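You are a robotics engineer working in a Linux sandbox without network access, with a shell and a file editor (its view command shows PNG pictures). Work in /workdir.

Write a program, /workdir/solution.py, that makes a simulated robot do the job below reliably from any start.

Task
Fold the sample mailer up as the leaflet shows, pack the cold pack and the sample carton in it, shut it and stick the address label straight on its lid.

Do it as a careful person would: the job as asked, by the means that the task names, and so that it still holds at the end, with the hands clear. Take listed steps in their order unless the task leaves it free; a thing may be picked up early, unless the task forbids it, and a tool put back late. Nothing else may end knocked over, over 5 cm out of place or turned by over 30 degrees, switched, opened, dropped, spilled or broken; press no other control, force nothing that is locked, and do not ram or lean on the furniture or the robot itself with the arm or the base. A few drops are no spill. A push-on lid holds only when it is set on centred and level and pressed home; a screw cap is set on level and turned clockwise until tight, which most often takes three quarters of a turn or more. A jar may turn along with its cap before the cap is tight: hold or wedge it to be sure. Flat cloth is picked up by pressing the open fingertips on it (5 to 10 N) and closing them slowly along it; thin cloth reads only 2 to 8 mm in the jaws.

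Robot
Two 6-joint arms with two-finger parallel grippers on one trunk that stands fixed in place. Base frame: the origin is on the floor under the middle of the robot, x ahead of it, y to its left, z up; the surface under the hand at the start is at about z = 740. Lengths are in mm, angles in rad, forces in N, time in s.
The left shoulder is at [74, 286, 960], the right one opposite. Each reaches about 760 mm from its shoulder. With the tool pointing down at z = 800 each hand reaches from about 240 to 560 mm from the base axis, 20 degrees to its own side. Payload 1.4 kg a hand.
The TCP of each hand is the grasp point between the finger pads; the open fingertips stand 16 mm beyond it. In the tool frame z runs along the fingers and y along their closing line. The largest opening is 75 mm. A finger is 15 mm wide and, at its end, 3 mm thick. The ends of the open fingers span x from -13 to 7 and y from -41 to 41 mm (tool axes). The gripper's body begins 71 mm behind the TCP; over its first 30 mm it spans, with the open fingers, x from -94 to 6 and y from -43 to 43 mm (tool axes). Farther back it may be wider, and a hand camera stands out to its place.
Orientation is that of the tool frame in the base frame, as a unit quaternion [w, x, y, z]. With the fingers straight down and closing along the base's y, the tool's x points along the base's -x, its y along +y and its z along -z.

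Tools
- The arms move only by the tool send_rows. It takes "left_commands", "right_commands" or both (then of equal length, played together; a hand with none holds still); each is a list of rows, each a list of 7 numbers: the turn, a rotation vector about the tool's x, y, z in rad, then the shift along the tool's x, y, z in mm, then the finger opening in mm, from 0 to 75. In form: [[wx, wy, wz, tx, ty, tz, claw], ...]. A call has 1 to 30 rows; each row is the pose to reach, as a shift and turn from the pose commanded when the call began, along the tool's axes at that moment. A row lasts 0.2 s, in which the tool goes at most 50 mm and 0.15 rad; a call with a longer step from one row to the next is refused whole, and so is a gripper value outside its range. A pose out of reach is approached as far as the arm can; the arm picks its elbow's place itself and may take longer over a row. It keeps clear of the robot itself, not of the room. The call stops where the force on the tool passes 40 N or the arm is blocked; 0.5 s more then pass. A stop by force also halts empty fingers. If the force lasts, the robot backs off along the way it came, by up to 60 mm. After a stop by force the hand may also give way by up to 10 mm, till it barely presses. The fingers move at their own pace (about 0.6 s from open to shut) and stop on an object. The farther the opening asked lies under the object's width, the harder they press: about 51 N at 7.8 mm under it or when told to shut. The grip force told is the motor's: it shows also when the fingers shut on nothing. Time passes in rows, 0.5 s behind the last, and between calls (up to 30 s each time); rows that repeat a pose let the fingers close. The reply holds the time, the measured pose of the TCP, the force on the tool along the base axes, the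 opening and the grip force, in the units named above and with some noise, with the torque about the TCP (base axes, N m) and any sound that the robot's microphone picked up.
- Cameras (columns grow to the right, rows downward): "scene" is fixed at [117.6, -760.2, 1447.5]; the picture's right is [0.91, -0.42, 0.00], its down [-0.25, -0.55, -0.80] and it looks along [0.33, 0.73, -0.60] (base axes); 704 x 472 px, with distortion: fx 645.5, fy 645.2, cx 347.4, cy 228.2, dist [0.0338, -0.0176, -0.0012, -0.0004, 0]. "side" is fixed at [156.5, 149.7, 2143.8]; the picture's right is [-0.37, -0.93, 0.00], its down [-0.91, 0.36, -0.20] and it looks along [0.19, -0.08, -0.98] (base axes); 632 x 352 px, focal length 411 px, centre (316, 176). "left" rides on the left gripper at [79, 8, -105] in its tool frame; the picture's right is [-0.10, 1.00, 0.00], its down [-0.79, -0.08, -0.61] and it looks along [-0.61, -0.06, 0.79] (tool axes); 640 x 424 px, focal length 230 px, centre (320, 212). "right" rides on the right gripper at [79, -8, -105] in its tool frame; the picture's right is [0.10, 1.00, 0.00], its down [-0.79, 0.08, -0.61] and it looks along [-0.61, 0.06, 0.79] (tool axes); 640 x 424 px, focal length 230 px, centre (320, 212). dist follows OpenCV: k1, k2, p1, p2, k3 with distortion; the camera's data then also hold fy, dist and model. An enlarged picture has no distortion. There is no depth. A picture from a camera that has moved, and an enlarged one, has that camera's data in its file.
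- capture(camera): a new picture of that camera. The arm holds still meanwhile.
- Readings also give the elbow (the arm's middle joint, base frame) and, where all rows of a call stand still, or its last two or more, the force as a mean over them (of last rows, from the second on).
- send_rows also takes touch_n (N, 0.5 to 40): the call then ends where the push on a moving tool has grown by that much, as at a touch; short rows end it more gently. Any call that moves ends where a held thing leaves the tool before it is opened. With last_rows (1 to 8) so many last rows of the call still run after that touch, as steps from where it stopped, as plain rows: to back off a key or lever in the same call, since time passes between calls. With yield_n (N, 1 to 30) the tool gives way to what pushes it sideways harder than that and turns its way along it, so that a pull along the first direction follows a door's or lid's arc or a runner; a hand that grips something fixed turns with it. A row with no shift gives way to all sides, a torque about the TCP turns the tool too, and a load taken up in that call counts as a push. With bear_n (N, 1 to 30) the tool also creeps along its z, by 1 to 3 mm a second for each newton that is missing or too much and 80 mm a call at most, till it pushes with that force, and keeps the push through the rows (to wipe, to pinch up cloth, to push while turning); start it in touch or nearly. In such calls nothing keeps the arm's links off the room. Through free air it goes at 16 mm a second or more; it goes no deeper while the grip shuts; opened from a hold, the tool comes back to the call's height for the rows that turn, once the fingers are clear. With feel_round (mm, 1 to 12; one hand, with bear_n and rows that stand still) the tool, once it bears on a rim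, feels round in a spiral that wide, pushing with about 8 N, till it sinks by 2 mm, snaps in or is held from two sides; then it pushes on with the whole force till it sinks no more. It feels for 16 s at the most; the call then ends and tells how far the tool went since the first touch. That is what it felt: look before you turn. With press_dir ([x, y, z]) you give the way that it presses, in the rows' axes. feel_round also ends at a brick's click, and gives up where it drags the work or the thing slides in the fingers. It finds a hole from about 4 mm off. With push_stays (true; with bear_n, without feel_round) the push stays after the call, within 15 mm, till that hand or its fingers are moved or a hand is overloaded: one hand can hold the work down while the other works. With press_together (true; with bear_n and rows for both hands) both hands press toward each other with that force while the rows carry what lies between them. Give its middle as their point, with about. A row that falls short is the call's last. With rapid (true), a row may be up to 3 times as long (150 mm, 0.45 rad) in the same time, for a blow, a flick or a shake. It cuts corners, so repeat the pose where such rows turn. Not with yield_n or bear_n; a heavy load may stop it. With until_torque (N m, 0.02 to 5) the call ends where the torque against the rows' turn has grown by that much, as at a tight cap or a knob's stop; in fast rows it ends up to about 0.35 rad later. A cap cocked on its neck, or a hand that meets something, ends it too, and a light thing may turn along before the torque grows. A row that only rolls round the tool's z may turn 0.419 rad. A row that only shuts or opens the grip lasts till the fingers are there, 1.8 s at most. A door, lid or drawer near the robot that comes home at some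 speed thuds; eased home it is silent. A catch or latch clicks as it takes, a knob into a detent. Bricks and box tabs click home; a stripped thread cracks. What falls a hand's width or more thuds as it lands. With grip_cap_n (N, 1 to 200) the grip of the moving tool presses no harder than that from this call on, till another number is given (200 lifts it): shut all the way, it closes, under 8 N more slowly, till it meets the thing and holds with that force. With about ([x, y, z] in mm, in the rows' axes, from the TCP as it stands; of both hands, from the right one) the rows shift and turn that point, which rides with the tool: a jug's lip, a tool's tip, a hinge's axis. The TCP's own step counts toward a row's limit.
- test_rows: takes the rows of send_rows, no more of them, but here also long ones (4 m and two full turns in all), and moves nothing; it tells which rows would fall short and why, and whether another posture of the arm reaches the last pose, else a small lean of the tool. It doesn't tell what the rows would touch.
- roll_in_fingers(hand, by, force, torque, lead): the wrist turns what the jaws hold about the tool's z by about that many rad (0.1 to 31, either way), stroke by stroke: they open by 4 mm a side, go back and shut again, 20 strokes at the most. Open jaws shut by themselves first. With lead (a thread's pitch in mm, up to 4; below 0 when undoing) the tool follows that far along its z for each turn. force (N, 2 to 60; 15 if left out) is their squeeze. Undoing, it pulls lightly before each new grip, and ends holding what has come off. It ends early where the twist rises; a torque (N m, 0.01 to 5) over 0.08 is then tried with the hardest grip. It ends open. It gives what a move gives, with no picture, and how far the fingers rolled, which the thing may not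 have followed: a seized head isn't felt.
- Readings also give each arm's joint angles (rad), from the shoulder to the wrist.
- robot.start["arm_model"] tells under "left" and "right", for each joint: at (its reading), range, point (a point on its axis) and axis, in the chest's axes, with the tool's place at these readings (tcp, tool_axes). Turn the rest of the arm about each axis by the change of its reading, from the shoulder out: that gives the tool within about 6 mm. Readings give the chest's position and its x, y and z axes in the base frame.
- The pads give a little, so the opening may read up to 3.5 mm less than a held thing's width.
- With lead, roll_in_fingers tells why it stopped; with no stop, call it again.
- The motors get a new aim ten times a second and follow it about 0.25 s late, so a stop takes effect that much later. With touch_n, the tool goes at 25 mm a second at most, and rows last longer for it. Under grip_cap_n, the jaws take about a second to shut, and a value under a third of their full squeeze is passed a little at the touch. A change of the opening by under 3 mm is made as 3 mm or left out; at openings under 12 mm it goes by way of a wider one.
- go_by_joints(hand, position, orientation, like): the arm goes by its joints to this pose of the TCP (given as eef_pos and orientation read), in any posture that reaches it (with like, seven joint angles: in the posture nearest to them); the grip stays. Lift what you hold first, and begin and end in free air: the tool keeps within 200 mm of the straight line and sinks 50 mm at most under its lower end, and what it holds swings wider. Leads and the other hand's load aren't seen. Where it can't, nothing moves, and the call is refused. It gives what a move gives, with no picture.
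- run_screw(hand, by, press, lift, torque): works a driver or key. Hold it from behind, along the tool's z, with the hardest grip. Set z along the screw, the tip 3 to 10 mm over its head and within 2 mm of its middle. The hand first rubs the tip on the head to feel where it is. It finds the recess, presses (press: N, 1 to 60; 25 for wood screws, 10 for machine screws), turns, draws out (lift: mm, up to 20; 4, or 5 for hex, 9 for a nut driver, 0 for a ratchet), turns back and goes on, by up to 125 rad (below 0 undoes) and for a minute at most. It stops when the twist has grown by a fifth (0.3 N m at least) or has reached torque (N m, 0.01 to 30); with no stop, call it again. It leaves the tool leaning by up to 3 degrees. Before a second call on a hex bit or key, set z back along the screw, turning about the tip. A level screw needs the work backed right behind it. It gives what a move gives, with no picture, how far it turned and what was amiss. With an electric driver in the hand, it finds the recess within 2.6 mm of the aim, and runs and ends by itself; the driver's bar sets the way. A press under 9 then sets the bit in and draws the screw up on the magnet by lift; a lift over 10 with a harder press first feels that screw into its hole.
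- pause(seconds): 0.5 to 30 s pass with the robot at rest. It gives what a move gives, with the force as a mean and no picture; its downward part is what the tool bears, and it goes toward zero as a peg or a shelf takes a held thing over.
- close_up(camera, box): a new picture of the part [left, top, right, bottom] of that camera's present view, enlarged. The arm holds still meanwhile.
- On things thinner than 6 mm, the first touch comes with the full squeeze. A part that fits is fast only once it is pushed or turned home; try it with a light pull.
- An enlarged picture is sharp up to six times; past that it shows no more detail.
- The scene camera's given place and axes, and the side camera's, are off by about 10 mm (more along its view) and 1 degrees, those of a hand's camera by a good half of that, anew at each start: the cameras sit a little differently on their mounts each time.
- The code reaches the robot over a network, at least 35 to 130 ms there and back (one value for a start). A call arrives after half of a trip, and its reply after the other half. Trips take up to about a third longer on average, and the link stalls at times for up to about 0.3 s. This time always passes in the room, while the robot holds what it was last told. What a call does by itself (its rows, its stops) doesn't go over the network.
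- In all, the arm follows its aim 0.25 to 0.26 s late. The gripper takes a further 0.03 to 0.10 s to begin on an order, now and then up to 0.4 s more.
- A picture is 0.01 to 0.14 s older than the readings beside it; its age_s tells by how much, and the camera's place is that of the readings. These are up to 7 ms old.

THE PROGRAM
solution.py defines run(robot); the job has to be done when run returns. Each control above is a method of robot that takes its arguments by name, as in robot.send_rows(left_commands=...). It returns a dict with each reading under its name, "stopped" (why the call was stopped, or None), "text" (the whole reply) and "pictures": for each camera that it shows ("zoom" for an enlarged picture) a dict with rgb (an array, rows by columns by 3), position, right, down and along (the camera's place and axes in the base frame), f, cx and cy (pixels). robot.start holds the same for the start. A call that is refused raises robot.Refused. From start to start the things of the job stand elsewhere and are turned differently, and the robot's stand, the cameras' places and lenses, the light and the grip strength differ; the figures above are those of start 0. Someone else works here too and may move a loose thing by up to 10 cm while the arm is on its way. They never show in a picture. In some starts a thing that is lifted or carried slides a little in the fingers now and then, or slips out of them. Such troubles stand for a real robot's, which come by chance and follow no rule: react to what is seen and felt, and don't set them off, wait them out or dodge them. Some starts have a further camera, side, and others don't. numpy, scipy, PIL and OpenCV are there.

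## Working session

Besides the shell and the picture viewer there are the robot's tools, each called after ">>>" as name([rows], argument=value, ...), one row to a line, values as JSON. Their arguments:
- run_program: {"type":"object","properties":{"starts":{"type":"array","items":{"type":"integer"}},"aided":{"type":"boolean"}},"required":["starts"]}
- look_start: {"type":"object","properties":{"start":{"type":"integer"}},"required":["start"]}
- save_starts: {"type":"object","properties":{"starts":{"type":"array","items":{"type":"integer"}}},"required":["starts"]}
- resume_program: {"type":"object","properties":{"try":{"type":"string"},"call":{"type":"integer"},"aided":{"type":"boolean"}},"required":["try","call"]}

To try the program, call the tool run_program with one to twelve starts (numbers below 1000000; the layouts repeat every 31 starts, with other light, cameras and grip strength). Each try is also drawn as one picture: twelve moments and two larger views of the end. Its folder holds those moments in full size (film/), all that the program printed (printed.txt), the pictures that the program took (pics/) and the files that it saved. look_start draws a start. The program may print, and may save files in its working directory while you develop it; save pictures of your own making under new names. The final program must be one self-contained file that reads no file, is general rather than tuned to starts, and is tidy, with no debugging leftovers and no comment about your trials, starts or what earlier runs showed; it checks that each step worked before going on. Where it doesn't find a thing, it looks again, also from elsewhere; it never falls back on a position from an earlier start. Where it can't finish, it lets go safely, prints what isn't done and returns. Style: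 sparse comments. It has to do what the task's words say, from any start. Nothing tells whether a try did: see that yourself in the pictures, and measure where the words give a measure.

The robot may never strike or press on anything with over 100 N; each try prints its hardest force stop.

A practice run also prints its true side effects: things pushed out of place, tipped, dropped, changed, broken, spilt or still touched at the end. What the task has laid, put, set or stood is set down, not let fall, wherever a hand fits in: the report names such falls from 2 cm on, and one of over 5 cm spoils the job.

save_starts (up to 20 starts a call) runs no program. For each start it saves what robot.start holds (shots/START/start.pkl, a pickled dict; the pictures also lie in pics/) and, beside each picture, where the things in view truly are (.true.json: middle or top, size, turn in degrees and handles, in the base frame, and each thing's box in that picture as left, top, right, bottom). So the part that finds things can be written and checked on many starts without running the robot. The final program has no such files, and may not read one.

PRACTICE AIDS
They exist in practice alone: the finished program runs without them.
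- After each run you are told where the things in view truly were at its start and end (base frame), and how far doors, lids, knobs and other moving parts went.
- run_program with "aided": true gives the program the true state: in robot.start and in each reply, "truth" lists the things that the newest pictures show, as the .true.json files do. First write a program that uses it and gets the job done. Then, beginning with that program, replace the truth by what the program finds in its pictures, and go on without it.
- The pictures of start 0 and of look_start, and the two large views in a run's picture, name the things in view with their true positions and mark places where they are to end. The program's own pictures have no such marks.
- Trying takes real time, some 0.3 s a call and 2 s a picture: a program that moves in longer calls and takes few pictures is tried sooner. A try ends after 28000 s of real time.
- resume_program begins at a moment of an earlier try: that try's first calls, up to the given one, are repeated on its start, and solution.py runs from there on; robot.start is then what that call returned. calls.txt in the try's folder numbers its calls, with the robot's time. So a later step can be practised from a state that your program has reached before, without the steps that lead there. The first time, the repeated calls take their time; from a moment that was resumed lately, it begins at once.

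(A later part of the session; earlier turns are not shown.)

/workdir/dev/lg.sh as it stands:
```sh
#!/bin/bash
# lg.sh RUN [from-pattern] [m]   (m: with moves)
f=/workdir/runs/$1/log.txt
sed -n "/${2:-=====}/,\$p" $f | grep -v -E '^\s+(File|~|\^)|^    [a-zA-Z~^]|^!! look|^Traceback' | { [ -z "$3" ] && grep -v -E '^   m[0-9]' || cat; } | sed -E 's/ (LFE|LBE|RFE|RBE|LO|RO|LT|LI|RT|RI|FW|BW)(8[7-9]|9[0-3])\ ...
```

>>> run_program(starts=[46,59,39,53,60,38], aided=true)

```text
start 46: the program ran to its end; ended at 1411 s after 773 calls; force stops 0; side effects: none; picture: runs/100_start46/film.png
truly, at the start (base frame, mm): sample mailer middle [431.0, 145.0, 741.0], turned 57.0 degrees; cold pack middle [545.0, 401.0, 749.0], turned -125.0 degrees; sample mailer inside top [427.0, 147.0, 743.0], turned 57.0 degrees; sample carton middle [315.0, 576.0, 749.0], turned 92.0 degrees; address label middle [417.0, -281.0, 816.0], turned -84.0 degrees; sample mailer lid middle [280.0, 242.0, 741.0], turned to -0.0 degrees (shut 90.0, open 0.0); sample mailer right lid wing middle [333.0, 327.0, 741.0], turned to 0.0 degrees (shut 90.0, open 0.0); sample mailer tuck flap middle [208.0, 288.0, 741.0], turned to -0.0 degrees (shut 90.0, open 0.0); sample mailer back wall middle [355.0, 194.0, 741.0], turned to -0.0 degrees (shut 90.0, open 0.0); sample mailer left inner wall middle [329.0, -14.0, 741.0], turned to 0.0 degrees (shut 90.0, open 0.0); sample mailer left wall top middle [347.0, 15.0, 741.0], turned to 0.0 degrees (shut 90.0, open 0.0); sample mailer left lid wing middle [225.0, 158.0, 741.0], turned to 0.0 degrees (shut 90.0, open 0.0); sample mailer right back ear middle [416.0, 287.0, 741.0], turned to 0.0 degrees (shut 90.0, open 0.0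); sample mailer left outer wall middle [366.0, 44.0, 741.0], turned to -0.0 degrees (shut 90.0, open 0.0); sample mailer left back ear middle [296.0, 99.0, 741.0], turned to 0.0 degrees (shut 90.0, open 0.0); sample mailer left front ear middle [446.0, 3.0, 741.0], turned to -0.0 degrees (shut 90.0, open 0.0)
truly, at the end (base frame, mm): sample mailer middle [389.0, 133.0, 741.0], turned -78.0 degrees; cold pack middle [397.0, 97.0, 752.0], turned -169.0 degrees; sample mailer inside top [393.0, 133.0, 743.0], turned -78.0 degrees; sample carton middle [386.0, 162.0, 752.0], turned 12.0 degrees; address label middle [390.0, 121.0, 804.0], turned -79.0 degrees; sample mailer left wall top middle [371.0, 216.0, 805.0], turned to 89.6 degrees (shut 90.0, open 0.0); sample mailer left front ear middle [339.0, 209.0, 772.0], turned to 89.5 degrees (shut 90.0, open 0.0); sample mailer left outer wall middle [370.0, 219.0, 773.0], turned to 89.6 degrees (shut 90.0, open 0.0); sample mailer left inner wall middle [372.0, 212.0, 774.0], turned to 89.7 degrees (shut 90.0, open 0.0); sample mailer left lid wing middle [375.0, 203.0, 779.0], turned to 103.1 degrees (shut 90.0, open 0.0); sample mailer left back ear middle [402.0, 223.0, 771.0], turned to 89.5 degrees (shut 90.0, open 0.0); label feeder middle [478.0, -274.0, 777.0], turned -84.0 degrees; sample mailer lid middle [390.0, 133.0, 802.0], turned to 91.5 degrees (shut 90.0, open 0.0); sample mailer front wall middle [331.0, 120.0, 773.0], turned to 89.4 degrees (shut 90.0, open 0.0); sample mailer tuck flap middle [334.0, 121.0, 772.0], turned to 88.1 degrees (shut 90.0, open 0.0); sample mailer back wall middle [446.0, 145.0, 773.0], turned to 90.8 degrees (shut 90.0, open 0.0)
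truly, parts that move: sample mailer lid turns from 90 (shut) to 0 (open) degrees: -0 at the start, -2.3 to 91.5 on the way, 91.5 at the end; sample mailer right lid wing turns from 90 (shut) to 0 (open) degrees: 0 at the start, 0 to 151.9 on the way, 89.1 at the end; sample mailer tuck flap turns from 90 (shut) to 0 (open) degrees: -0 at the start, -0 to 135.3 on the way, 88.1 at the end; sample mailer back wall turns from 90 (shut) to 0 (open) degrees: -0 at the start, -1.7 to 147.4 on the way, 90.8 at the end; sample mailer left inner wall turns from 90 (shut) to 0 (open) degrees: 0 at the start, 0 to 111 on the way, 89.7 at the end; sample mailer left wall top turns from 90 (shut) to 0 (open) degrees: 0 at the start, -0.1 to 98.4 on the way, 89.6 at the end; sample mailer left lid wing turns from 90 (shut) to 0 (open) degrees: 0 at the start, 0 to 172 on the way, 103.1 at the end; sample mailer right back ear turns from 90 (shut) to 0 (open) degrees: 0 at the start, -27.5 to 172 on the way, 89.5 at the end
[316] stop in take_front<raise_walls stopped in row 4 (left hand): the held thing left the tool; the commanded pose is now the measured one
[351] failed fold_ear_right_back gaps 2.6 59.8 FW87 BW81 RBE3
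[662] stop in lower_lid<shut_lid stopped in row 12 (left hand): the held thing left the tool; the commanded pose is now the measured one
done calls 773 pics 245 1924s

start 59: the program ran to its end; ended at 1447 s after 763 calls; force stops 0; side effects: none; picture: runs/100_start59/film.png
truly, at the start (base frame, mm): sample mailer middle [410.0, 20.0, 741.0], turned -109.0 degrees; cold pack middle [546.0, 306.0, 749.0], turned 117.0 degrees; sample mailer inside top [414.0, 19.0, 743.0], turned -109.0 degrees; sample carton middle [400.0, 492.0, 749.0], turned 135.0 degrees; address label middle [406.0, -326.0, 816.0], turned -91.0 degrees; sample mailer right front ear middle [290.0, -56.0, 741.0], turned to -0.0 degrees (shut 90.0, open 0.0); sample mailer left front ear middle [362.0, 155.0, 741.0], turned to -0.0 degrees (shut 90.0, open 0.0); sample mailer right outer wall middle [371.0, -93.0, 741.0], turned to -0.0 degrees (shut 90.0, open 0.0); sample mailer right wall top middle [360.0, -126.0, 741.0], turned to 0.0 degrees (shut 90.0, open 0.0); sample mailer front wall middle [325.0, 50.0, 741.0], turned to 0.0 degrees (shut 90.0, open 0.0); sample mailer right inner wall middle [349.0, -158.0, 741.0], turned to 0.0 degrees (shut 90.0, open 0.0); sample mailer left wall top middle [460.0, 167.0, 741.0], turned to 0.0 degrees (shut 90.0, open 0.0); sample mailer left inner wall middle [472.0, 199.0, 741.0], turned to 0.0 degrees (shut 90.0, open 0.0); sample mailer left outer wall middle [449.0, 134.0, 741.0], turned to -0.0 degrees (shut 90.0, open 0.0); sample mailer right back ear middle [458.0, -114.0, 741.0], turned to 0.0 degrees (shut 90.0, open 0.0); sample mailer back wall middle [496.0, -9.0, 741.0], turned to -0.0 degrees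 (shut 90.0, open 0.0)
truly, at the end (base frame, mm): sample mailer middle [382.0, 128.0, 741.0], turned -83.0 degrees; cold pack middle [393.0, 92.0, 752.0], turned -173.0 degrees; sample mailer inside top [386.0, 129.0, 743.0], turned -83.0 degrees; sample carton middle [383.0, 160.0, 752.0], turned -174.0 degrees; address label middle [383.0, 117.0, 804.0], turned -83.0 degrees; label feeder middle [467.0, -327.0, 777.0], turned -91.0 degrees; sample mailer left wall top middle [371.0, 213.0, 805.0], turned to 89.2 degrees (shut 90.0, open 0.0); sample mailer left front ear middle [338.0, 208.0, 772.0], turned to 89.5 degrees (shut 90.0, open 0.0); sample mailer left outer wall middle [371.0, 216.0, 773.0], turned to 89.6 degrees (shut 90.0, open 0.0); sample mailer left inner wall middle [371.0, 209.0, 774.0], turned to 90.2 degrees (shut 90.0, open 0.0); sample mailer left lid wing middle [374.0, 199.0, 779.0], turned to 103.0 degrees (shut 90.0, open 0.0); sample mailer left back ear middle [403.0, 217.0, 771.0], turned to 89.5 degrees (shut 90.0, open 0.0); sample mailer lid middle [383.0, 128.0, 802.0], turned to 91.5 degrees (shut 90.0, open 0.0); sample mailer front wall middle [323.0, 121.0, 773.0], turned to 89.4 degrees (shut 90.0, open 0.0); sample mailer tuck flap middle [326.0, 121.0, 772.0], turned to 88.1 degrees (shut 90.0, open 0.0); sample mailer back wall middle [440.0, 136.0, 773.0], turned to 90.8 degrees (shut 90.0, open 0.0)
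truly, parts that move: sample mailer right front ear turns from 90 (shut) to 0 (open) degrees: -0 at the start, -0 to 172 on the way, 89.5 at the end; sample mailer left front ear turns from 90 (shut) to 0 (open) degrees: -0 at the start, -0 to 172 on the way, 89.5 at the end; sample mailer right outer wall turns from 90 (shut) to 0 (open) degrees: -0 at the start, -0 to 90.5 on the way, 89.6 at the end; sample mailer right wall top turns from 90 (shut) to 0 (open) degrees: 0 at the start, -0.3 to 99.4 on the way, 89.4 at the end; sample mailer front wall turns from 90 (shut) to 0 (open) degrees: 0 at the start, 0 to 91.2 on the way, 89.4 at the end; sample mailer right inner wall turns from 90 (shut) to 0 (open) degrees: 0 at the start, 0 to 109 on the way, 89.9 at the end; sample mailer left wall top turns from 90 (shut) to 0 (open) degrees: 0 at the start, 0 to 90.5 on the way, 89.2 at the end; sample mailer left inner wall turns from 90 (shut) to 0 (open) degrees: 0 at the start, 0 to 111.7 on the way, 90.2 at the end
[258] stop in take_front<raise_walls stopped in row 6 (left hand): the held thing left the tool; the commanded pose is now the measured one
[260] stop in recover<take_front stopped in row 4 (left hand): the held thing left the tool; the commanded pose is now the measured one
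[622] failed shut_lid gaps 60.2 59.8 FW90 BW90 LID50 TK54 LFE90 LBE90 LO90 LT90 LI90 LW100 RFE90 RBE90 RO90 RT90 RI90 RW84
[650] failed shut_lid gaps 59.5 60.2 FW90 BW90 LID52 TK54 LFE90 LBE90 LO90 LT90 LI90 LW100 RFE90 RBE90 RO90 RT90 RI90 RW84
done calls 763 pics 251 2003s

start 39: the program ran to its end; ended at 1301 s after 721 calls; force stops 0; side effects: none; picture: runs/100_start39/film.png
truly, at the start (base frame, mm): sample mailer middle [451.0, 19.0, 741.0], turned -155.0 degrees; cold pack middle [335.0, 244.0, 749.0], turned -38.0 degrees; sample mailer inside top [452.0, 16.0, 743.0], turned -155.0 degrees; sample carton middle [373.0, 404.0, 749.0], turned -22.0 degrees; address label middle [413.0, -388.0, 816.0], turned -55.0 degrees; sample mailer right inner wall middle [280.0, -62.0, 741.0], turned to 0.0 degrees (shut 90.0, open 0.0); sample mailer right wall top middle [311.0, -47.0, 741.0], turned to 0.0 degrees (shut 90.0, open 0.0); sample mailer right back ear middle [388.0, -109.0, 741.0], turned to 0.0 degrees (shut 90.0, open 0.0); sample mailer right outer wall middle [342.0, -32.0, 741.0], turned to -0.0 degrees (shut 90.0, open 0.0); sample mailer right lid wing middle [437.0, -187.0, 741.0], turned to 0.0 degrees (shut 90.0, open 0.0); sample mailer right front ear middle [312.0, 52.0, 741.0], turned to -0.0 degrees (shut 90.0, open 0.0); sample mailer back wall middle [489.0, -63.0, 741.0], turned to -0.0 degrees (shut 90.0, open 0.0); sample mailer front wall middle [412.0, 101.0, 741.0], turned to 0.0 degrees (shut 90.0, open 0.0); sample mailer lid middle [527.0, -143.0, 741.0], turned to -0.0 degrees (shut 90.0, open 0.0); label feeder middle [463.0, -353.0, 777.0], turned -55.0 degrees; sample mailer left front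 ear middle [513.0, 147.0, 741.0], turned to -0.0 degrees (shut 90.0, open 0.0)
truly, at the end (base frame, mm): sample mailer middle [387.0, 97.0, 741.0], turned -78.0 degrees; cold pack middle [400.0, 64.0, 752.0], turned 12.0 degrees; sample mailer inside top [391.0, 98.0, 743.0], turned -78.0 degrees; sample carton middle [384.0, 128.0, 752.0], turned 11.0 degrees; address label middle [388.0, 82.0, 804.0], turned -76.0 degrees; label feeder middle [463.0, -353.0, 777.0], turned -55.0 degrees; sample mailer left wall top middle [370.0, 180.0, 805.0], turned to 89.4 degrees (shut 90.0, open 0.0); sample mailer left front ear middle [337.0, 173.0, 772.0], turned to 89.5 degrees (shut 90.0, open 0.0); sample mailer left outer wall middle [369.0, 184.0, 773.0], turned to 89.6 degrees (shut 90.0, open 0.0); sample mailer left inner wall middle [370.0, 177.0, 774.0], turned to 89.9 degrees (shut 90.0, open 0.0); sample mailer left lid wing middle [373.0, 167.0, 779.0], turned to 103.1 degrees (shut 90.0, open 0.0); sample mailer left back ear middle [401.0, 187.0, 771.0], turned to 89.5 degrees (shut 90.0, open 0.0); sample mailer lid middle [388.0, 97.0, 802.0], turned to 91.2 degrees (shut 90.0, open 0.0); sample mailer front wall middle [329.0, 85.0, 773.0], turned to 89.3 degrees (shut 90.0, open 0.0); sample mailer tuck flap middle [332.0, 85.0, 772.0], turned to 88.4 degrees (shut 90.0, open 0.0)
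truly, parts that move: sample mailer right inner wall turns from 90 (shut) to 0 (open) degrees: 0 at the start, 0 to 108.5 on the way, 89.5 at the end; sample mailer right wall top turns from 90 (shut) to 0 (open) degrees: 0 at the start, -0.3 to 99.5 on the way, 89.8 at the end; sample mailer right back ear turns from 90 (shut) to 0 (open) degrees: 0 at the start, -27.8 to 172 on the way, 89.5 at the end; sample mailer right outer wall turns from 90 (shut) to 0 (open) degrees: -0 at the start, -0 to 90.5 on the way, 89.6 at the end; sample mailer right lid wing turns from 90 (shut) to 0 (open) degrees: 0 at the start, 0 to 149.3 on the way, 89.1 at the end; sample mailer right front ear turns from 90 (shut) to 0 (open) degrees: -0 at the start, -0 to 172 on the way, 89.5 at the end; sample mailer back wall turns from 90 (shut) to 0 (open) degrees: -0 at the start, -0.1 to 147.9 on the way, 91.1 at the end; sample mailer front wall turns from 90 (shut) to 0 (open) degrees: 0 at the start, 0 to 91.2 on the way, 89.3 at the end

done calls 721 pics 236 1826s

start 53: the program ran to its end; ended at 1285 s after 677 calls; force stops 0; side effects: none; picture: runs/100_start53/film.png
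truly, at the start (base frame, mm): sample mailer middle [338.0, 105.0, 741.0], turned -105.0 degrees; cold pack middle [498.0, 401.0, 749.0], turned 138.0 degrees; sample mailer inside top [342.0, 104.0, 743.0], turned -105.0 degrees; sample carton middle [540.0, 264.0, 749.0], turned 9.0 degrees; address label middle [528.0, -309.0, 816.0], turned -101.0 degrees; sample mailer right inner wall middle [290.0, -78.0, 741.0], turned to 0.0 degrees (shut 90.0, open 0.0); sample mailer right wall top middle [299.0, -45.0, 741.0], turned to 0.0 degrees (shut 90.0, open 0.0); sample mailer right outer wall middle [308.0, -11.0, 741.0], turned to -0.0 degrees (shut 90.0, open 0.0); sample mailer right back ear middle [396.0, -25.0, 741.0], turned to 0.0 degrees (shut 90.0, open 0.0); sample mailer right front ear middle [224.0, 20.0, 741.0], turned to -0.0 degrees (shut 90.0, open 0.0); sample mailer left front ear middle [280.0, 235.0, 741.0], turned to -0.0 degrees (shut 90.0, open 0.0); sample mailer left outer wall middle [368.0, 221.0, 741.0], turned to -0.0 degrees (shut 90.0, open 0.0); sample mailer left wall top middle [377.0, 255.0, 741.0], turned to 0.0 degrees (shut 90.0, open 0.0); sample mailer left inner wall middle [386.0, 288.0, 741.0], turned to 0.0 degrees (shut 90.0, open 0.0); sample mailer right lid wing middle [487.0, -37.0, 741.0], turned to 0.0 degrees (shut 90.0, open 0.0); sample mailer front wall middle [251.0, 128.0, 741.0], turned to 0.0 degrees (shut 90.0, open 0.0)
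truly, at the end (base frame, mm): sample mailer middle [379.0, 78.0, 741.0], turned -78.0 degrees; cold pack middle [389.0, 36.0, 752.0], turned -168.0 degrees; sample mailer inside top [383.0, 79.0, 743.0], turned -78.0 degrees; sample carton middle [382.0, 103.0, 752.0], turned 12.0 degrees; address label middle [382.0, 67.0, 804.0], turned -83.0 degrees; sample mailer left wall top middle [361.0, 161.0, 805.0], turned to 89.7 degrees (shut 90.0, open 0.0); sample mailer left front ear middle [329.0, 154.0, 772.0], turned to 89.5 degrees (shut 90.0, open 0.0); sample mailer left outer wall middle [360.0, 165.0, 773.0], turned to 89.6 degrees (shut 90.0, open 0.0); sample mailer left inner wall middle [362.0, 158.0, 774.0], turned to 89.6 degrees (shut 90.0, open 0.0); sample mailer left back ear middle [392.0, 168.0, 771.0], turned to 89.5 degrees (shut 90.0, open 0.0); sample mailer left lid wing middle [364.0, 148.0, 779.0], turned to 103.1 degrees (shut 90.0, open 0.0); label feeder middle [588.0, -321.0, 777.0], turned -101.0 degrees; sample mailer lid middle [379.0, 78.0, 802.0], turned to 91.3 degrees (shut 90.0, open 0.0)
truly, parts that move: sample mailer right inner wall turns from 90 (shut) to 0 (open) degrees: 0 at the start, 0 to 111.6 on the way, 89.7 at the end; sample mailer right wall top turns from 90 (shut) to 0 (open) degrees: 0 at the start, -0.3 to 99.6 on the way, 89.7 at the end; sample mailer right outer wall turns from 90 (shut) to 0 (open) degrees: -0 at the start, -0 to 90.4 on the way, 89.6 at the end; sample mailer right back ear turns from 90 (shut) to 0 (open) degrees: 0 at the start, -40.5 to 172 on the way, 89.5 at the end; sample mailer right front ear turns from 90 (shut) to 0 (open) degrees: -0 at the start, -0 to 172 on the way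, 89.6 at the end; sample mailer left front ear turns from 90 (shut) to 0 (open) degrees: -0 at the start, -0 to 172 on the way, 89.5 at the end; sample mailer left outer wall turns from 90 (shut) to 0 (open) degrees: -0 at the start, -6.4 to 90.6 on the way, 89.6 at the end; sample mailer left wall top turns from 90 (shut) to 0 (open) degrees: 0 at the start, 0 to 98.7 on the way, 89.7 at the end
[337] stop in roll_side<roll_sides stopped in row 6 (left hand): the held thing left the tool; the commanded pose is now the measured one
[554] stop in lower_lid<shut_lid stopped in row 3 (left hand): the held thing left the tool; the commanded pose is now the measured one
[557] stop in lower_lid<shut_lid stopped in row 7 (left hand): the held thing left the tool; the commanded pose is now the measured one
done calls 677 pics 243 1830s

start 60: the program ran to its end; ended at 1450 s after 768 calls; force stops 0; side effects: none; picture: runs/100_start60/film.png
truly, at the start (base frame, mm): sample mailer middle [295.0, -54.0, 741.0], turned -73.0 degrees; cold pack middle [515.0, 212.0, 749.0], turned -76.0 degrees; sample mailer inside top [299.0, -53.0, 743.0], turned -73.0 degrees; sample carton middle [273.0, 302.0, 749.0], turned 100.0 degrees; address label middle [561.0, -289.0, 816.0], turned -113.0 degrees; sample mailer right outer wall middle [331.0, -169.0, 741.0], turned to -0.0 degrees (shut 90.0, open 0.0); sample mailer right wall top middle [341.0, -202.0, 741.0], turned to 0.0 degrees (shut 90.0, open 0.0); sample mailer right front ear middle [243.0, -186.0, 741.0], turned to -0.0 degrees (shut 90.0, open 0.0); sample mailer right back ear middle [413.0, -134.0, 741.0], turned to 0.0 degrees (shut 90.0, open 0.0); sample mailer front wall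 middle [209.0, -80.0, 741.0], turned to 0.0 degrees (shut 90.0, open 0.0); sample mailer left inner wall middle [240.0, 127.0, 741.0], turned to 0.0 degrees (shut 90.0, open 0.0); sample mailer back wall middle [382.0, -27.0, 741.0], turned to -0.0 degrees (shut 90.0, open 0.0); sample mailer right inner wall middle [351.0, -235.0, 741.0], turned to 0.0 degrees (shut 90.0, open 0.0); sample mailer left wall top middle [250.0, 94.0, 741.0], turned to 0.0 degrees (shut 90.0, open 0.0); sample mailer left back ear middle [348.0, 79.0, 741.0], turned to 0.0 degrees (shut 90.0, open 0.0); sample mailer left outer wall middle [260.0, 61.0, 741.0], turned to -0.0 degrees (shut 90.0, open 0.0)
truly, at the end (base frame, mm): sample mailer middle [367.0, 98.0, 741.0], turned -86.0 degrees; cold pack middle [369.0, 63.0, 752.0], turned 5.0 degrees; sample mailer inside top [371.0, 99.0, 743.0], turned -86.0 degrees; sample carton middle [368.0, 127.0, 752.0], turned -177.0 degrees; address label middle [561.0, -289.0, 816.0], turned -113.0 degrees; sample mailer left wall top middle [361.0, 183.0, 805.0], turned to 89.2 degrees (shut 90.0, open 0.0); sample mailer left lid wing middle [359.0, 170.0, 820.0], turned to 102.9 degrees (shut 90.0, open 0.0); sample mailer left front ear middle [329.0, 181.0, 771.0], turned to 89.5 degrees (shut 90.0, open 0.0); sample mailer left outer wall middle [361.0, 187.0, 773.0], turned to 89.6 degrees (shut 90.0, open 0.0); sample mailer left inner wall middle [361.0, 180.0, 774.0], turned to 90.2 degrees (shut 90.0, open 0.0); sample mailer left back ear middle [393.0, 185.0, 771.0], turned to 89.5 degrees (shut 90.0, open 0.0); sample mailer tuck flap middle [305.0, 94.0, 861.0], turned to 57.2 degrees (shut 90.0, open 0.0); sample mailer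 lid middle [378.0, 99.0, 838.0], turned to 53.4 degrees (shut 90.0, open 0.0); sample mailer front wall middle [308.0, 95.0, 773.0], turned to 90.8 degrees (shut 90.0, open 0.0)
truly, parts that move: sample mailer right outer wall turns from 90 (shut) to 0 (open) degrees: -0 at the start, -0 to 90.4 on the way, 89.6 at the end; sample mailer right wall top turns from 90 (shut) to 0 (open) degrees: 0 at the start, -0.3 to 99.7 on the way, 89.9 at the end; sample mailer right front ear turns from 90 (shut) to 0 (open) degrees: -0 at the start, -0 to 172 on the way, 89.5 at the end; sample mailer right back ear turns from 90 (shut) to 0 (open) degrees: 0 at the start, -39.3 to 172 on the way, 89.5 at the end; sample mailer front wall turns from 90 (shut) to 0 (open) degrees: 0 at the start, 0 to 91.7 on the way, 90.8 at the end; sample mailer left inner wall turns from 90 (shut) to 0 (open) degrees: 0 at the start, 0 to 110.9 on the way, 90.2 at the end; sample mailer back wall turns from 90 (shut) to 0 (open) degrees: -0 at the start, -2.7 to 150.7 on the way, 91.1 at the end; sample mailer right inner wall turns from 90 (shut) to 0 (open) degrees: 0 at the start, 0 to 108.2 on the way, 89.4 at the end
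[646] failed shut_lid gaps 59.8 60.5 FW90 BW90 LID50 TK56 LFE90 LBE90 LO90 LT90 LI90 LW101 RFE90 RBE90 RO90 RT90 RI90 RW85
[675] failed shut_lid gaps 59.8 59.8 FW90 BW90 LID50 TK55 LFE90 LBE90 LO90 LT90 LI90 LW101 RFE90 RBE90 RO90 RT90 RI90 RW85
[705] failed shut_lid gaps 59.8 60.2 FW90 BW90 LID52 TK56 LFE90 LBE90 LO90 LT90 LI90 LW101 RFE90 RBE90 RO90 RT90 RI90 RW85
[735] failed shut_lid gaps 59.8 60.2 FW90 BW90 LID52 TK56 LFE90 LBE90 LO90 LT90 LI90 LW101 RFE90 RBE90 RO90 RT90 RI90 RW85
[764] failed shut_lid gaps 59.8 59.8 FW90 BW90 LID54 TK56 LFE90 LBE90 LO90 LT90 LI90 LW101 RFE90 RBE90 RO90 RT90 RI90 RW85
ENDED in 8 shutting the lid: Trouble('the lid does not shut') calls 768 pics 252 2076s

start 38: the program ran to its end; ended at 1335 s after 738 calls; force stops 0; side effects: none; picture: runs/100_start38/film.png
truly, at the start (base frame, mm): sample mailer middle [344.0, 135.0, 741.0], turned -82.0 degrees; cold pack middle [612.0, 365.0, 749.0], turned -84.0 degrees; sample mailer inside top [348.0, 135.0, 743.0], turned -82.0 degrees; sample carton middle [564.0, 526.0, 749.0], turned -21.0 degrees; address label middle [425.0, -259.0, 816.0], turned -57.0 degrees; sample mailer right front ear middle [273.0, 12.0, 741.0], turned to -0.0 degrees (shut 90.0, open 0.0); sample mailer right outer wall middle [362.0, 16.0, 741.0], turned to -0.0 degrees (shut 90.0, open 0.0); sample mailer right wall top middle [367.0, -18.0, 741.0], turned to 0.0 degrees (shut 90.0, open 0.0); sample mailer right inner wall middle [372.0, -52.0, 741.0], turned to 0.0 degrees (shut 90.0, open 0.0); sample mailer front wall middle [255.0, 122.0, 741.0], turned to 0.0 degrees (shut 90.0, open 0.0); sample mailer right back ear middle [449.0, 38.0, 741.0], turned to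 0.0 degrees (shut 90.0, open 0.0); sample mailer back wall middle [434.0, 148.0, 741.0], turned to -0.0 degrees (shut 90.0, open 0.0); sample mailer left front ear middle [240.0, 232.0, 741.0], turned to -0.0 degrees (shut 90.0, open 0.0); sample mailer left outer wall middle [327.0, 254.0, 741.0], turned to -0.0 degrees (shut 90.0, open 0.0); label feeder middle [477.0, -226.0, 777.0], turned -57.0 degrees; sample mailer right lid wing middle [537.0, 62.0, 741.0], turned to 0.0 degrees (shut 90.0, open 0.0)
truly, at the end (base frame, mm): sample mailer middle [398.0, 153.0, 741.0], turned -73.0 degrees; cold pack middle [411.0, 115.0, 752.0], turned 16.0 degrees; sample mailer inside top [401.0, 154.0, 743.0], turned -73.0 degrees; sample carton middle [397.0, 181.0, 752.0], turned 17.0 degrees; address label middle [403.0, 132.0, 804.0], turned -73.0 degrees; sample mailer left wall top middle [372.0, 234.0, 805.0], turned to 89.3 degrees (shut 90.0, open 0.0); sample mailer left front ear middle [341.0, 224.0, 772.0], turned to 89.5 degrees (shut 90.0, open 0.0); sample mailer left outer wall middle [371.0, 237.0, 773.0], turned to 89.6 degrees (shut 90.0, open 0.0); sample mailer left inner wall middle [373.0, 230.0, 774.0], turned to 90.0 degrees (shut 90.0, open 0.0); sample mailer left lid wing middle [377.0, 221.0, 779.0], turned to 103.1 degrees (shut 90.0, open 0.0); sample mailer left back ear middle [403.0, 243.0, 771.0], turned to 89.5 degrees (shut 90.0, open 0.0); sample mailer lid middle [398.0, 153.0, 802.0], turned to 91.1 degrees (shut 90.0, open 0.0); label feeder middle [477.0, -226.0, 777.0], turned -57.0 degrees; sample mailer front wall middle [341.0, 135.0, 773.0], turned to 89.2 degrees (shut 90.0, open 0.0); sample mailer tuck flap middle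 [344.0, 136.0, 772.0], turned to 88.5 degrees (shut 90.0, open 0.0); sample mailer back wall middle [453.0, 170.0, 773.0], turned to 91.2 degrees (shut 90.0, open 0.0)
truly, parts that move: sample mailer right front ear turns from 90 (shut) to 0 (open) degrees: -0 at the start, -0 to 172 on the way, 89.5 at the end; sample mailer right outer wall turns from 90 (shut) to 0 (open) degrees: -0 at the start, -0.9 to 90.4 on the way, 89.6 at the end; sample mailer right wall top turns from 90 (shut) to 0 (open) degrees: 0 at the start, -0.3 to 99.7 on the way, 91.5 at the end; sample mailer right inner wall turns from 90 (shut) to 0 (open) degrees: 0 at the start, 0 to 109.1 on the way, 87.8 at the end; sample mailer front wall turns from 90 (shut) to 0 (open) degrees: 0 at the start, 0 to 90.6 on the way, 89.2 at the end; sample mailer right back ear turns from 90 (shut) to 0 (open) degrees: 0 at the start, -27.8 to 172 on the way, 89.5 at the end; sample mailer back wall turns from 90 (shut) to 0 (open) degrees: -0 at the start, -3.3 to 147.9 on the way, 91.2 at the end; sample mailer left front ear turns from 90 (shut) to 0 (open) degrees: -0 at the start, -0 to 172 on the way, 89.5 at the end
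[416] stop in roll_side<roll_sides stopped in row 6 (left hand): the held thing left the tool; the commanded pose is now the measured one
[636] stop in lower_lid<shut_lid stopped in row 12 (left hand): the held thing left the tool; the commanded pose is now the measured one
done calls 738 pics 255 1886s
```

```bash
cd /workdir; cp -r src tmp/src_100; dev/lg.sh 100_start60 "===== 8" m | sed -E 's/ dq.*//' | cut -c1-200 | head -64; echo; dev/lg.sh 100_start59 "===== 8" m | sed -E 's/ dq.*//' | cut -c1-200 | head -90
```

```text
===== 8 shutting the lid
> shut_lid 618
 m619 lower_lid l [-426 -60 200] lag [-1 2 0] F [0 0 0] g60
 m620 lower_lid r [-84 -25 111] lag [0 2 3] F [0 0 0] g0
 look 623 lies_still ri sc si share 0.79 moved (-0.4 -0.3 0.1) err (-0.5 -0.3 -0.0) | TK69 LW103 RW88
 m624 lower_lid r [-84 -25 78] lag [-1 0 0] F [0 0 0] g0
 m624 settle 0 [0.4 -1.1 0.2] [0.4 -1.1 0.2]
 m625 lower_lid r [-84 -25 66] lag [-1 -1 3] F [0 0 -12] g0
 m626 lower_lid l [-34 37 212] lag [-5 0 1] F [0 0 0] g74
 m627 lower_lid l [-22 37 163] lag [2 -2 1] F [0 0 0] g74
 m629 lower_lid l [-22 -35 147] lag [-2 0 -2] F [0 0 0] g74
 m630 lower_lid l [-24 -28 132] lag [-1 -2 -1] F [0 0 0] g74
 m633 settle 3 [-2.5 0.6 -1. ] [-1.4 -1.2 -1.4]
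 m634 lower_lid l [-23 -31 122] lag [2 0 0] F [0 0 0] g68
 m635 lower_lid l [-21 -13 113] lag [2 12 2] F [0 0 0] g32
 m636 lower_lid l [-23 -35 87] lag [-1 2 -13] F [0 0 -1] g33
 m637 lower_lid l [-22 -69 81] lag [2 -6 4] F [0 -1 -4] g75
 m638 lower_lid r [-84 -25 96] lag [-2 -2 -6] F [0 0 0] g0
 m639 lower_lid l [-22 -70 66] lag [2 -4 0] F [0 0 -10] g75
 m640 lower_lid l [-22 -70 96] lag [-2 -6 -3] F [0 0 0] g75
 m641 lookout l [-101 -7 215] lag [-1 -3 -3] F [0 0 0] g60
 m642 lookout r [-101 -7 215] lag [0 -1 1] F [0 0 0] g60
 look 646 shut_lid share 0.88 moved (-13.8 -3.9 -3.6) err (-0.1 -0.3 0.2) | LID50 TK57 LW103 RW88
!! failed shut_lid gaps 59.8 60.5 LID50 TK56 LW101 RW85
> shut_lid 646
 m647 lower_lid l [-408 -82 200] lag [-2 4 0] F [0 0 0] g60
 m648 lower_lid r [-84 -25 111] lag [-2 -1 1] F [0 0 0] g0
 look 652 lies_still share 0.85 moved (-1.4 0.4 0.1) err (-1.7 0.1 0.2) | LID50 TK57 LW103 RW88
 m653 lower_lid r [-84 -25 78] lag [-2 1 -1] F [0 0 0] g0
 m654 settle 1 [1.3 -2. -0.7] [0.3 -1.4 -0.4]
 m655 lower_lid r [-84 -25 66] lag [0 -2 2] F [0 0 -12] g0
 m656 lower_lid l [-34 37 212] lag [-1 2 -1] F [0 0 0] g75
 m657 lower_lid l [-22 37 163] lag [3 -1 2] F [0 0 0] g75
 m659 lower_lid l [-22 -35 147] lag [-1 0 -2] F [0 0 0] g75
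 m660 lower_lid l [-25 -27 136] lag [-1 -2 -4] F [0 0 0] g75
 m662 settle 2 [-2.1 0.4 -3.8] [-0.5 -0.3 -0.7]
 m663 lower_lid l [-24 -33 127] lag [1 3 -2] F [0 0 0] g72
 m664 lower_lid l [-21 -13 113] lag [7 17 5] F [0 0 0] g30
 m665 lower_lid l [-28 -37 89] lag [2 9 4] F [0 0 -1] g30
 m666 lower_lid l [-22 -71 81] lag [4 0 5] F [0 -1 -4] g75
 m667 lower_lid r [-84 -25 96] lag [-2 -1 -3] F [0 0 0] g0
 m668 lower_lid l [-22 -73 66] lag [5 2 -1] F [0 0 -10] g75
 m669 lower_lid l [-22 -73 96] lag [-3 -5 -2] F [0 0 0] g75
 m670 lookout l [-101 -7 215] lag [1 0 -5] F [0 0 0] g60
 m671 lookout r [-101 -7 215] lag [0 -1 -1] F [0 0 0] g60
 look 675 shut_lid share 0.89 moved (-6.0 -2.4 -2.7) err (-0.5 0.0 -0.2) | LID50 TK57 LW103 RW88
!! failed shut_lid gaps 59.8 59.8 LID50 TK55 LW101 RW85
> shut_lid 675
 m676 lower_lid l [-398 -98 200] lag [-1 3 0] F [0 0 0] g60
 m677 lower_lid r [-84 -25 111] lag [-2 2 0] F [0 0 0] g0
 look 681 lies_still share 0.85 moved (-1.4 0.1 0.0) err (-2.0 0.1 -0.2) | LID50 TK57 LW103 RW88
 m682 lower_lid r [-84 -25 78] lag [-1 2 1] F [0 0 0] g0
 m683 settle 1 [1.7 -1.1 0.6] [1.3 -1.3 -0.4]
 m684 lower_lid r [-84 -25 66] lag [0 0 1] F [0 0 -12] g0
 m685 lower_lid l [-34 37 212] lag [0 1 -1] F [0 0 0] g75
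 m686 lower_lid l [-22 37 163] lag [2 0 0] F [0 0 0] g75
 m688 lower_lid l [-22 -35 147] lag [-2 0 -1] F [0 0 0] g75
 m689 lower_lid l [-25 -27 137] lag [0 -2 -6] F [0 0 0] g75
 m692 settle 3 [-2.1 -0. -6.1] [-0.5 -0. 0.5]
 m693 lower_lid l [-24 -33 127] lag [1 4 2] F [0 0 0] g72
 m694 lower_lid l [-21 -13 113] lag [7 18 8] F [0 0 0] g30
 m695 lower_lid l [-28 -37 90] lag [2 9 6] F [0 0 -1] g31
 m696 lower_lid l [-22 -70 81] lag [3 3 4] F [0 -1 -4] g75
 m697 lower_lid r [-84 -25 96] lag [-2 -1 -1] F [0 0 0] g0

===== 8 shutting the lid
> shut_lid 593
 m594 lower_lid l [-381 -76 200] lag [0 1 0] F [0 0 0] g60
 m595 lower_lid r [-84 -25 111] lag [0 -2 1] F [0 0 0] g0
 look 599 lies_still share 0.82 moved (-0.1 -1.3 0.1) err (1.1 -1.2 -0.1) | TK71 LW103 RW85
 m600 lower_lid r [-84 -25 78] lag [-1 0 2] F [0 0 0] g0
 m600 settle 0 [0. -0.6 1.8] [0. -0.6 1.8]
 m601 lower_lid r [-84 -25 66] lag [0 1 4] F [0 0 -12] g0
 m602 lower_lid l [-34 37 212] lag [-2 3 -1] F [0 0 0] g75
 m603 lower_lid l [-22 37 163] lag [1 -4 0] F [0 0 0] g75
 m605 lower_lid l [-22 -35 147] lag [-1 -1 -2] F [0 0 0] g75
 m606 lower_lid l [-24 -29 132] lag [0 -3 -1] F [0 0 0] g75
 m609 settle 3 [-2.6 -0.5 -1.2] [-1.7 0.2 -0.1]
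 m610 lower_lid l [-23 -31 122] lag [0 0 -3] F [0 0 0] g67
 m611 lower_lid l [-21 -13 113] lag [4 11 2] F [0 0 0] g30
 m612 lower_lid l [-25 -34 88] lag [0 1 -13] F [0 0 -1] g32
 m613 lower_lid l [-22 -68 80] lag [2 -5 3] F [0 -1 -4] g75
 m614 lower_lid r [-84 -25 96] lag [0 -1 -6] F [0 0 0] g0
 m615 lower_lid l [-22 -69 66] lag [3 -5 0] F [0 0 -10] g75
 m616 lower_lid l [-22 -69 96] lag [-2 -7 -3] F [0 0 0] g75
 m617 lookout l [-101 -7 215] lag [0 -3 -1] F [0 0 0] g60
 m618 lookout r [-91 -33 215] lag [0 -1 -1] F [0 0 0] g60
 look 622 shut_lid share 0.87 moved (-14.5 -5.5 -3.9) err (1.2 -0.2 -0.1) | LID50 TK56 LW103 RW88
!! failed shut_lid gaps 60.2 59.8 LID50 TK54 LW100 RW84
> shut_lid 622
 m623 lower_lid l [-361 -95 200] lag [-1 1 0] F [0 0 0] g60
 m624 lower_lid r [-84 -25 111] lag [2 -1 0] F [0 0 0] g0
 look 628 lies_still share 0.86 moved (-0.2 -0.3 0.1) err (1.0 -0.5 0.1) | LID50 TK56 LW103 RW88
 m629 lower_lid r [-84 -25 78] lag [0 -1 -1] F [0 0 0] g0
 m629 settle 0 [-0.6 0.3 -1.1] [-0.6 0.3 -1.1]
 m630 lower_lid r [-84 -25 66] lag [1 2 4] F [0 0 -12] g0
 m631 lower_lid l [-34 37 212] lag [0 3 -3] F [0 0 0] g75
 m632 lower_lid l [-22 37 163] lag [1 -1 1] F [0 0 0] g75
 m634 lower_lid l [-22 -35 147] lag [-2 0 -2] F [0 0 0] g75
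 m635 lower_lid l [-25 -27 137] lag [0 -2 -3] F [0 0 0] g75
 m637 settle 2 [-2.2 -0.4 -2.8] [-0.3 -0.1 0.3]
 m638 lower_lid l [-24 -33 127] lag [3 5 -2] F [0 0 0] g75
 m639 lower_lid l [-21 -13 113] lag [7 15 4] F [0 0 0] g32
 m640 lower_lid l [-28 -36 88] lag [1 9 4] F [0 0 -1] g31
 m641 lower_lid l [-22 -70 81] lag [4 0 4] F [0 -1 -4] g75
 m642 lower_lid r [-84 -25 96] lag [-1 0 -5] F [0 0 0] g0
 m643 lower_lid l [-22 -71 66] lag [4 1 -1] F [0 0 -10] g74
 m644 lower_lid l [-22 -71 96] lag [-2 -5 -2] F [0 0 0] g75
 m645 lookout l [-101 -7 215] lag [-1 -1 -2] F [0 0 0] g60
 m646 lookout r [-101 -7 215] lag [1 -1 0] F [0 0 0] g60
 look 650 shut_lid share 0.89 moved (-3.5 -1.3 -1.3) err (1.1 0.0 0.0) | LID52 TK56 LW103 RW88
!! failed shut_lid gaps 59.5 60.2 LID52 TK54 LW100 RW84
> shut_lid 650
 m651 lower_lid l [-356 -102 200] lag [-2 4 -1] F [0 0 0] g60
 m652 lower_lid r [-84 -25 111] lag [0 2 -2] F [0 0 0] g0
 look 656 lies_still share 0.85 moved (-0.3 -0.7 0.2) err (0.8 -0.6 0.1) | LID52 TK56 LW103 RW88
 m657 lower_lid r [-84 -25 78] lag [0 2 3] F [0 0 0] g0
 m660 settle 3 [2.4 -0.1 2.5] [-0.1 -0.9 -0.7]
 m661 lower_lid r [-84 -25 66] lag [0 0 4] F [0 0 -12] g0
 m662 lower_lid l [-34 37 212] lag [0 1 -2] F [0 0 0] g75
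 m663 lower_lid l [-22 37 163] lag [2 0 0] F [0 0 0] g75
 m665 lower_lid l [-22 -35 147] lag [-3 -1 -3] F [0 0 0] g75
 m666 lower_lid l [-25 -27 137] lag [1 -1 -1] F [0 0 0] g75
 m669 settle 3 [-1.1 -1.4 -1. ] [-1.7 -0.1 -0.5]
 m670 lower_lid l [-24 -33 127] lag [1 4 -1] F [0 0 0] g75
 m671 lower_lid l [-21 -13 113] lag [5 13 4] F [0 0 0] g31
 m672 lower_lid l [-26 -35 88] lag [1 5 3] F [0 0 -1] g31
 m673 lower_lid l [-22 -65 80] lag [4 -1 3] F [0 -1 -4] g75
 m674 lower_lid r [-84 -25 96] lag [0 -3 -3] F [0 0 0] g0
 m675 lower_lid l [-22 -67 66] lag [5 1 4] F [0 0 -10] g75
 m676 lower_lid l [-22 -67 96] lag [0 -3 2] F [0 0 0] g75
 m677 lookout l [-101 -7 215] lag [-1 -3 -4] F [0 0 0] g60
 m678 lookout r [-101 -7 215] lag [2 -1 -1] F [0 0 0] g60
 look 682 shut_lid share 0.88 moved (-0.2 0.1 -0.1) err (1.0 -0.1 0.1) | LID91 LW103 RW89
 m683 shut_lid r [-578 -216 200] lag [-3 1 -1] F [0 0 0] g60
 m684 shut_lid l [-10 -42 111] lag [1 0 -1] F [0 0 0] g0
 look 687 lies_still le sc si share 0.85 moved (0.3 0.0 0.1) err (1.2 0.1 0.4) | LID91 TK88 LW103 RW89
 m688 shut_lid l [-10 -42 78] lag [1 0 0] F [0 0 0] g0
 m688 settle 0 [0.2 -0.8 -0.1] [0.2 -0.8 -0.1]
 m689 shut_lid l [-10 -42 66] lag [3 4 6] F [0 0 -16] g0
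 m690 shut_lid l [-10 -42 96] lag [-2 -2 1] F [0 0 0] g0
 m691 lookout l [-101 -7 215] lag [1 -5 -1] F [0 0 0] g60
 m692 lookout r [-101 -7 215] lag [-2 0 -1] F [0 0 0] g60
 look 696 shut_lid share 0.86 moved (0.5 0.1 -0.1) err (1.5 0.0 0.0) | LID91 LW103 RW89
CK 9 call 696 pics 230
===== 9 sticking the label on
> stick_label 696
 m697 find l [-356 -103 200] lag [-2 1 -1] F [0 0 0] g60
 m698 find r [-448 -76 186] lag [2 -2 1] F [0 0 0] g60
 sight 699 find address label (395 -325 88.8) true (396 -324 -91.4) z816 tilt 0
> turn_mailer 699
 gaps 60.2 60.2
> peel_label 699 left 25 90 3
 m700 peel_label r [-578 -216 200] lag [0 1 0] F [0 0 0] g60
 m701 peel_label l [388 -57 78] lag [4 0 5] F [0 0 0] g30
```

```bash
cd /workdir && dev/lg.sh 100_start53 "===== 9" m | sed -E 's/ dq.*//' | cut -c1-200 | grep -v "^ m.*\(find\|lookout\|settle\)" | head -36; for s in 46 59 39 38; do grep -E "fit_held|peel_label [0-9]|^  label" runs/100_start$s/log.txt | cut -c1-100 | tr '\n' ';' | sed 's/  */ /g'; echo; done
```

```text
===== 9 sticking the label on
> stick_label 586
 sight 589 find address label (529 -306 79.2) true (533 -306 -100.5) z816 tilt 0
> turn_mailer 589
 gaps 60.1 60.1
> peel_label 589 left 55 -90 3
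 m590 peel_label r [-503 -269 200] lag [-1 2 -1] F [0 0 0] g60
 m592 peel_label l [343 45 78] lag [0 1 3] F [0 0 0] g30
 m593 peel_label l [343 45 78] lag [1 0 4] F [0 0 0] g30
 m595 peel_label l [370 62 76] lag [0 1 4] F [0 0 0] g30
 m599 peel_label l [370 62 76] lag [1 -2 0] F [0 0 0] g0
 label 600 [410.5 63.2 77. ] -24.2 tilt 3
 m601 peel_label l [357 54 122] lag [1 -2 0] F [0 0 0] g0
 label 602 [395.9 57.1 119. ] -24.2 tilt 10
 gaps 0.0 60.1
 m603 bring_label l [-22 -6 118] lag [0 2 1] F [0 0 0] g0
 look 606 lies_still le sc si share 0.70 moved (-0.4 0.3 -0.1) err (0.1 0.3 -0.2) | LID91 TK88 LW103
 fit_held 608 (1.4 2.7 -2.0) true (-1.2 2.8 -4.3) tilt 37
 m609 lay_label l [-23 -10 105] lag [-1 -1 -3] F [0 0 0] g0
 m611 lay_label l [-23 -10 88] lag [0 0 -1] F [0 0 0] g0
 label 612 [12.3 5.1 78. ] -0.2 tilt 36
 m613 press_label r [-38 18 107] lag [1 2 4] F [0 0 0] g0
 m614 press_label r [-38 18 81] lag [-1 0 0] F [0 0 0] g0
 m615 press_label r [-38 18 72] lag [-1 -9 8] F [0 0 -8] g0
 label 616 [12.3 5.1 78. ] -0.2 tilt 36
 m618 lay_label l [-53 -33 116] lag [1 -1 -2] F [0 0 0] g12
 label 619 [-17.8 -25.2 101. ] -5.2 tilt 35
 m620 lay_label r [-38 18 102] lag [2 -4 -2] F [0 0 0] g0
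 label 621 [-18. -26.2 100. ] -5.2 tilt 35
 m622 lay_label l [-414 -61 200] lag [0 1 1] F [0 0 0] g12
 look 627 label_on_lid share 0.79 moved (-0.1 -0.6 0.1) err (0.3 -0.4 -0.0) | LID91 TK88 RW89
 sight 628 label_on_lid address label none true (248 476 35.5) z904 tilt 89
 m630 bring_label l [-23 -10 120] lag [-1 1 0] F [0 0 0] g0
 look 633 lies_still le sc si share 0.71 moved (-0.2 0.7 -0.1) err (0.2 0.5 -0.0) | LID91 TK88 LW103
 fit_held 635 (0.5 1.8 1.4) true (-1.5 2.9 -1.7) tilt 37
 m636 lay_label l [-24 -10 106] lag [0 1 0] F [0 0 0] g0
> peel_label 694 left 25 90 6; label 701 [410.1 -57.9 77. ] -5.9 tilt 0; label 703 [395.9 -62.1 110. ] -5.9 tilt 14; fit_held 709 (1.5 4.0 -0.3) true (-0.9 3.9 0.2) tilt 33; label 713 [16.3 -1.3 84. ] 0.1 tilt 25; label 720 [17. -2.5 83. ] 0.1 tilt 33; label 723 [12.2 -1.4 66. ] -0.9 tilt 2; label 725 [11.2 -1.2 66. ] -0.9 tilt 2; fit_held 740 None true (15.0 -1.4 -1.6) tilt 2;
> peel_label 699 left 25 90 3; label 709 [453.1 -33.7 77. ] -7.3 tilt 1; label 711 [437.2 -39.7 116. ] -8.3 tilt 11; fit_held 717 (1.7 2.7 -0.6) true (-1.6 1.8 -0.2) tilt 33; label 720 [15.7 -1. 85. ] 0.7 tilt 28; label 724 [14.6 -1.9 84. ] 1.7 tilt 34; label 727 [ 9.6 -1.2 64. ] -0.3 tilt 2; label 729 [ 9.6 -1.2 64. ] -0.3 tilt 2;
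> peel_label 660 right 110 -90 15; label 668 [480.4 -70.7 83. ] 23.1 tilt 13; label 670 [494.9 -79.8 125. ] 26.1 tilt 15; fit_held 677 (2.5 -0.3 1.7) true (4.2 0.3 1.3) tilt 26; label 683 [14. 0.1 75. ] 0.1 tilt 24; label 688 [14. 0.1 74. ] 1.1 tilt 24; label 691 [12.4 -2.6 75. ] 1.1 tilt 23; label 693 [14.6 -2.1 64. ] 2.1 tilt 3;
> peel_label 671 right 105 -90 9; label 680 [400.3 -94.3 80. ] 15.7 tilt 8; label 682 [ 406.9 -106.8 124. ] 15.7 tilt 9; fit_held 689 (-2.4 -0.5 0.4) true (1.1 0.3 0.3) tilt 24; label 695 [20.1 3.1 74. ] -0.3 tilt 24; label 699 [19.5 4.4 74. ] -0.3 tilt 23; label 702 [19.9 -1. 73. ] -0.3 tilt 18; label 704 [20.8 -1.3 64. ] -0.3 tilt 2;
```

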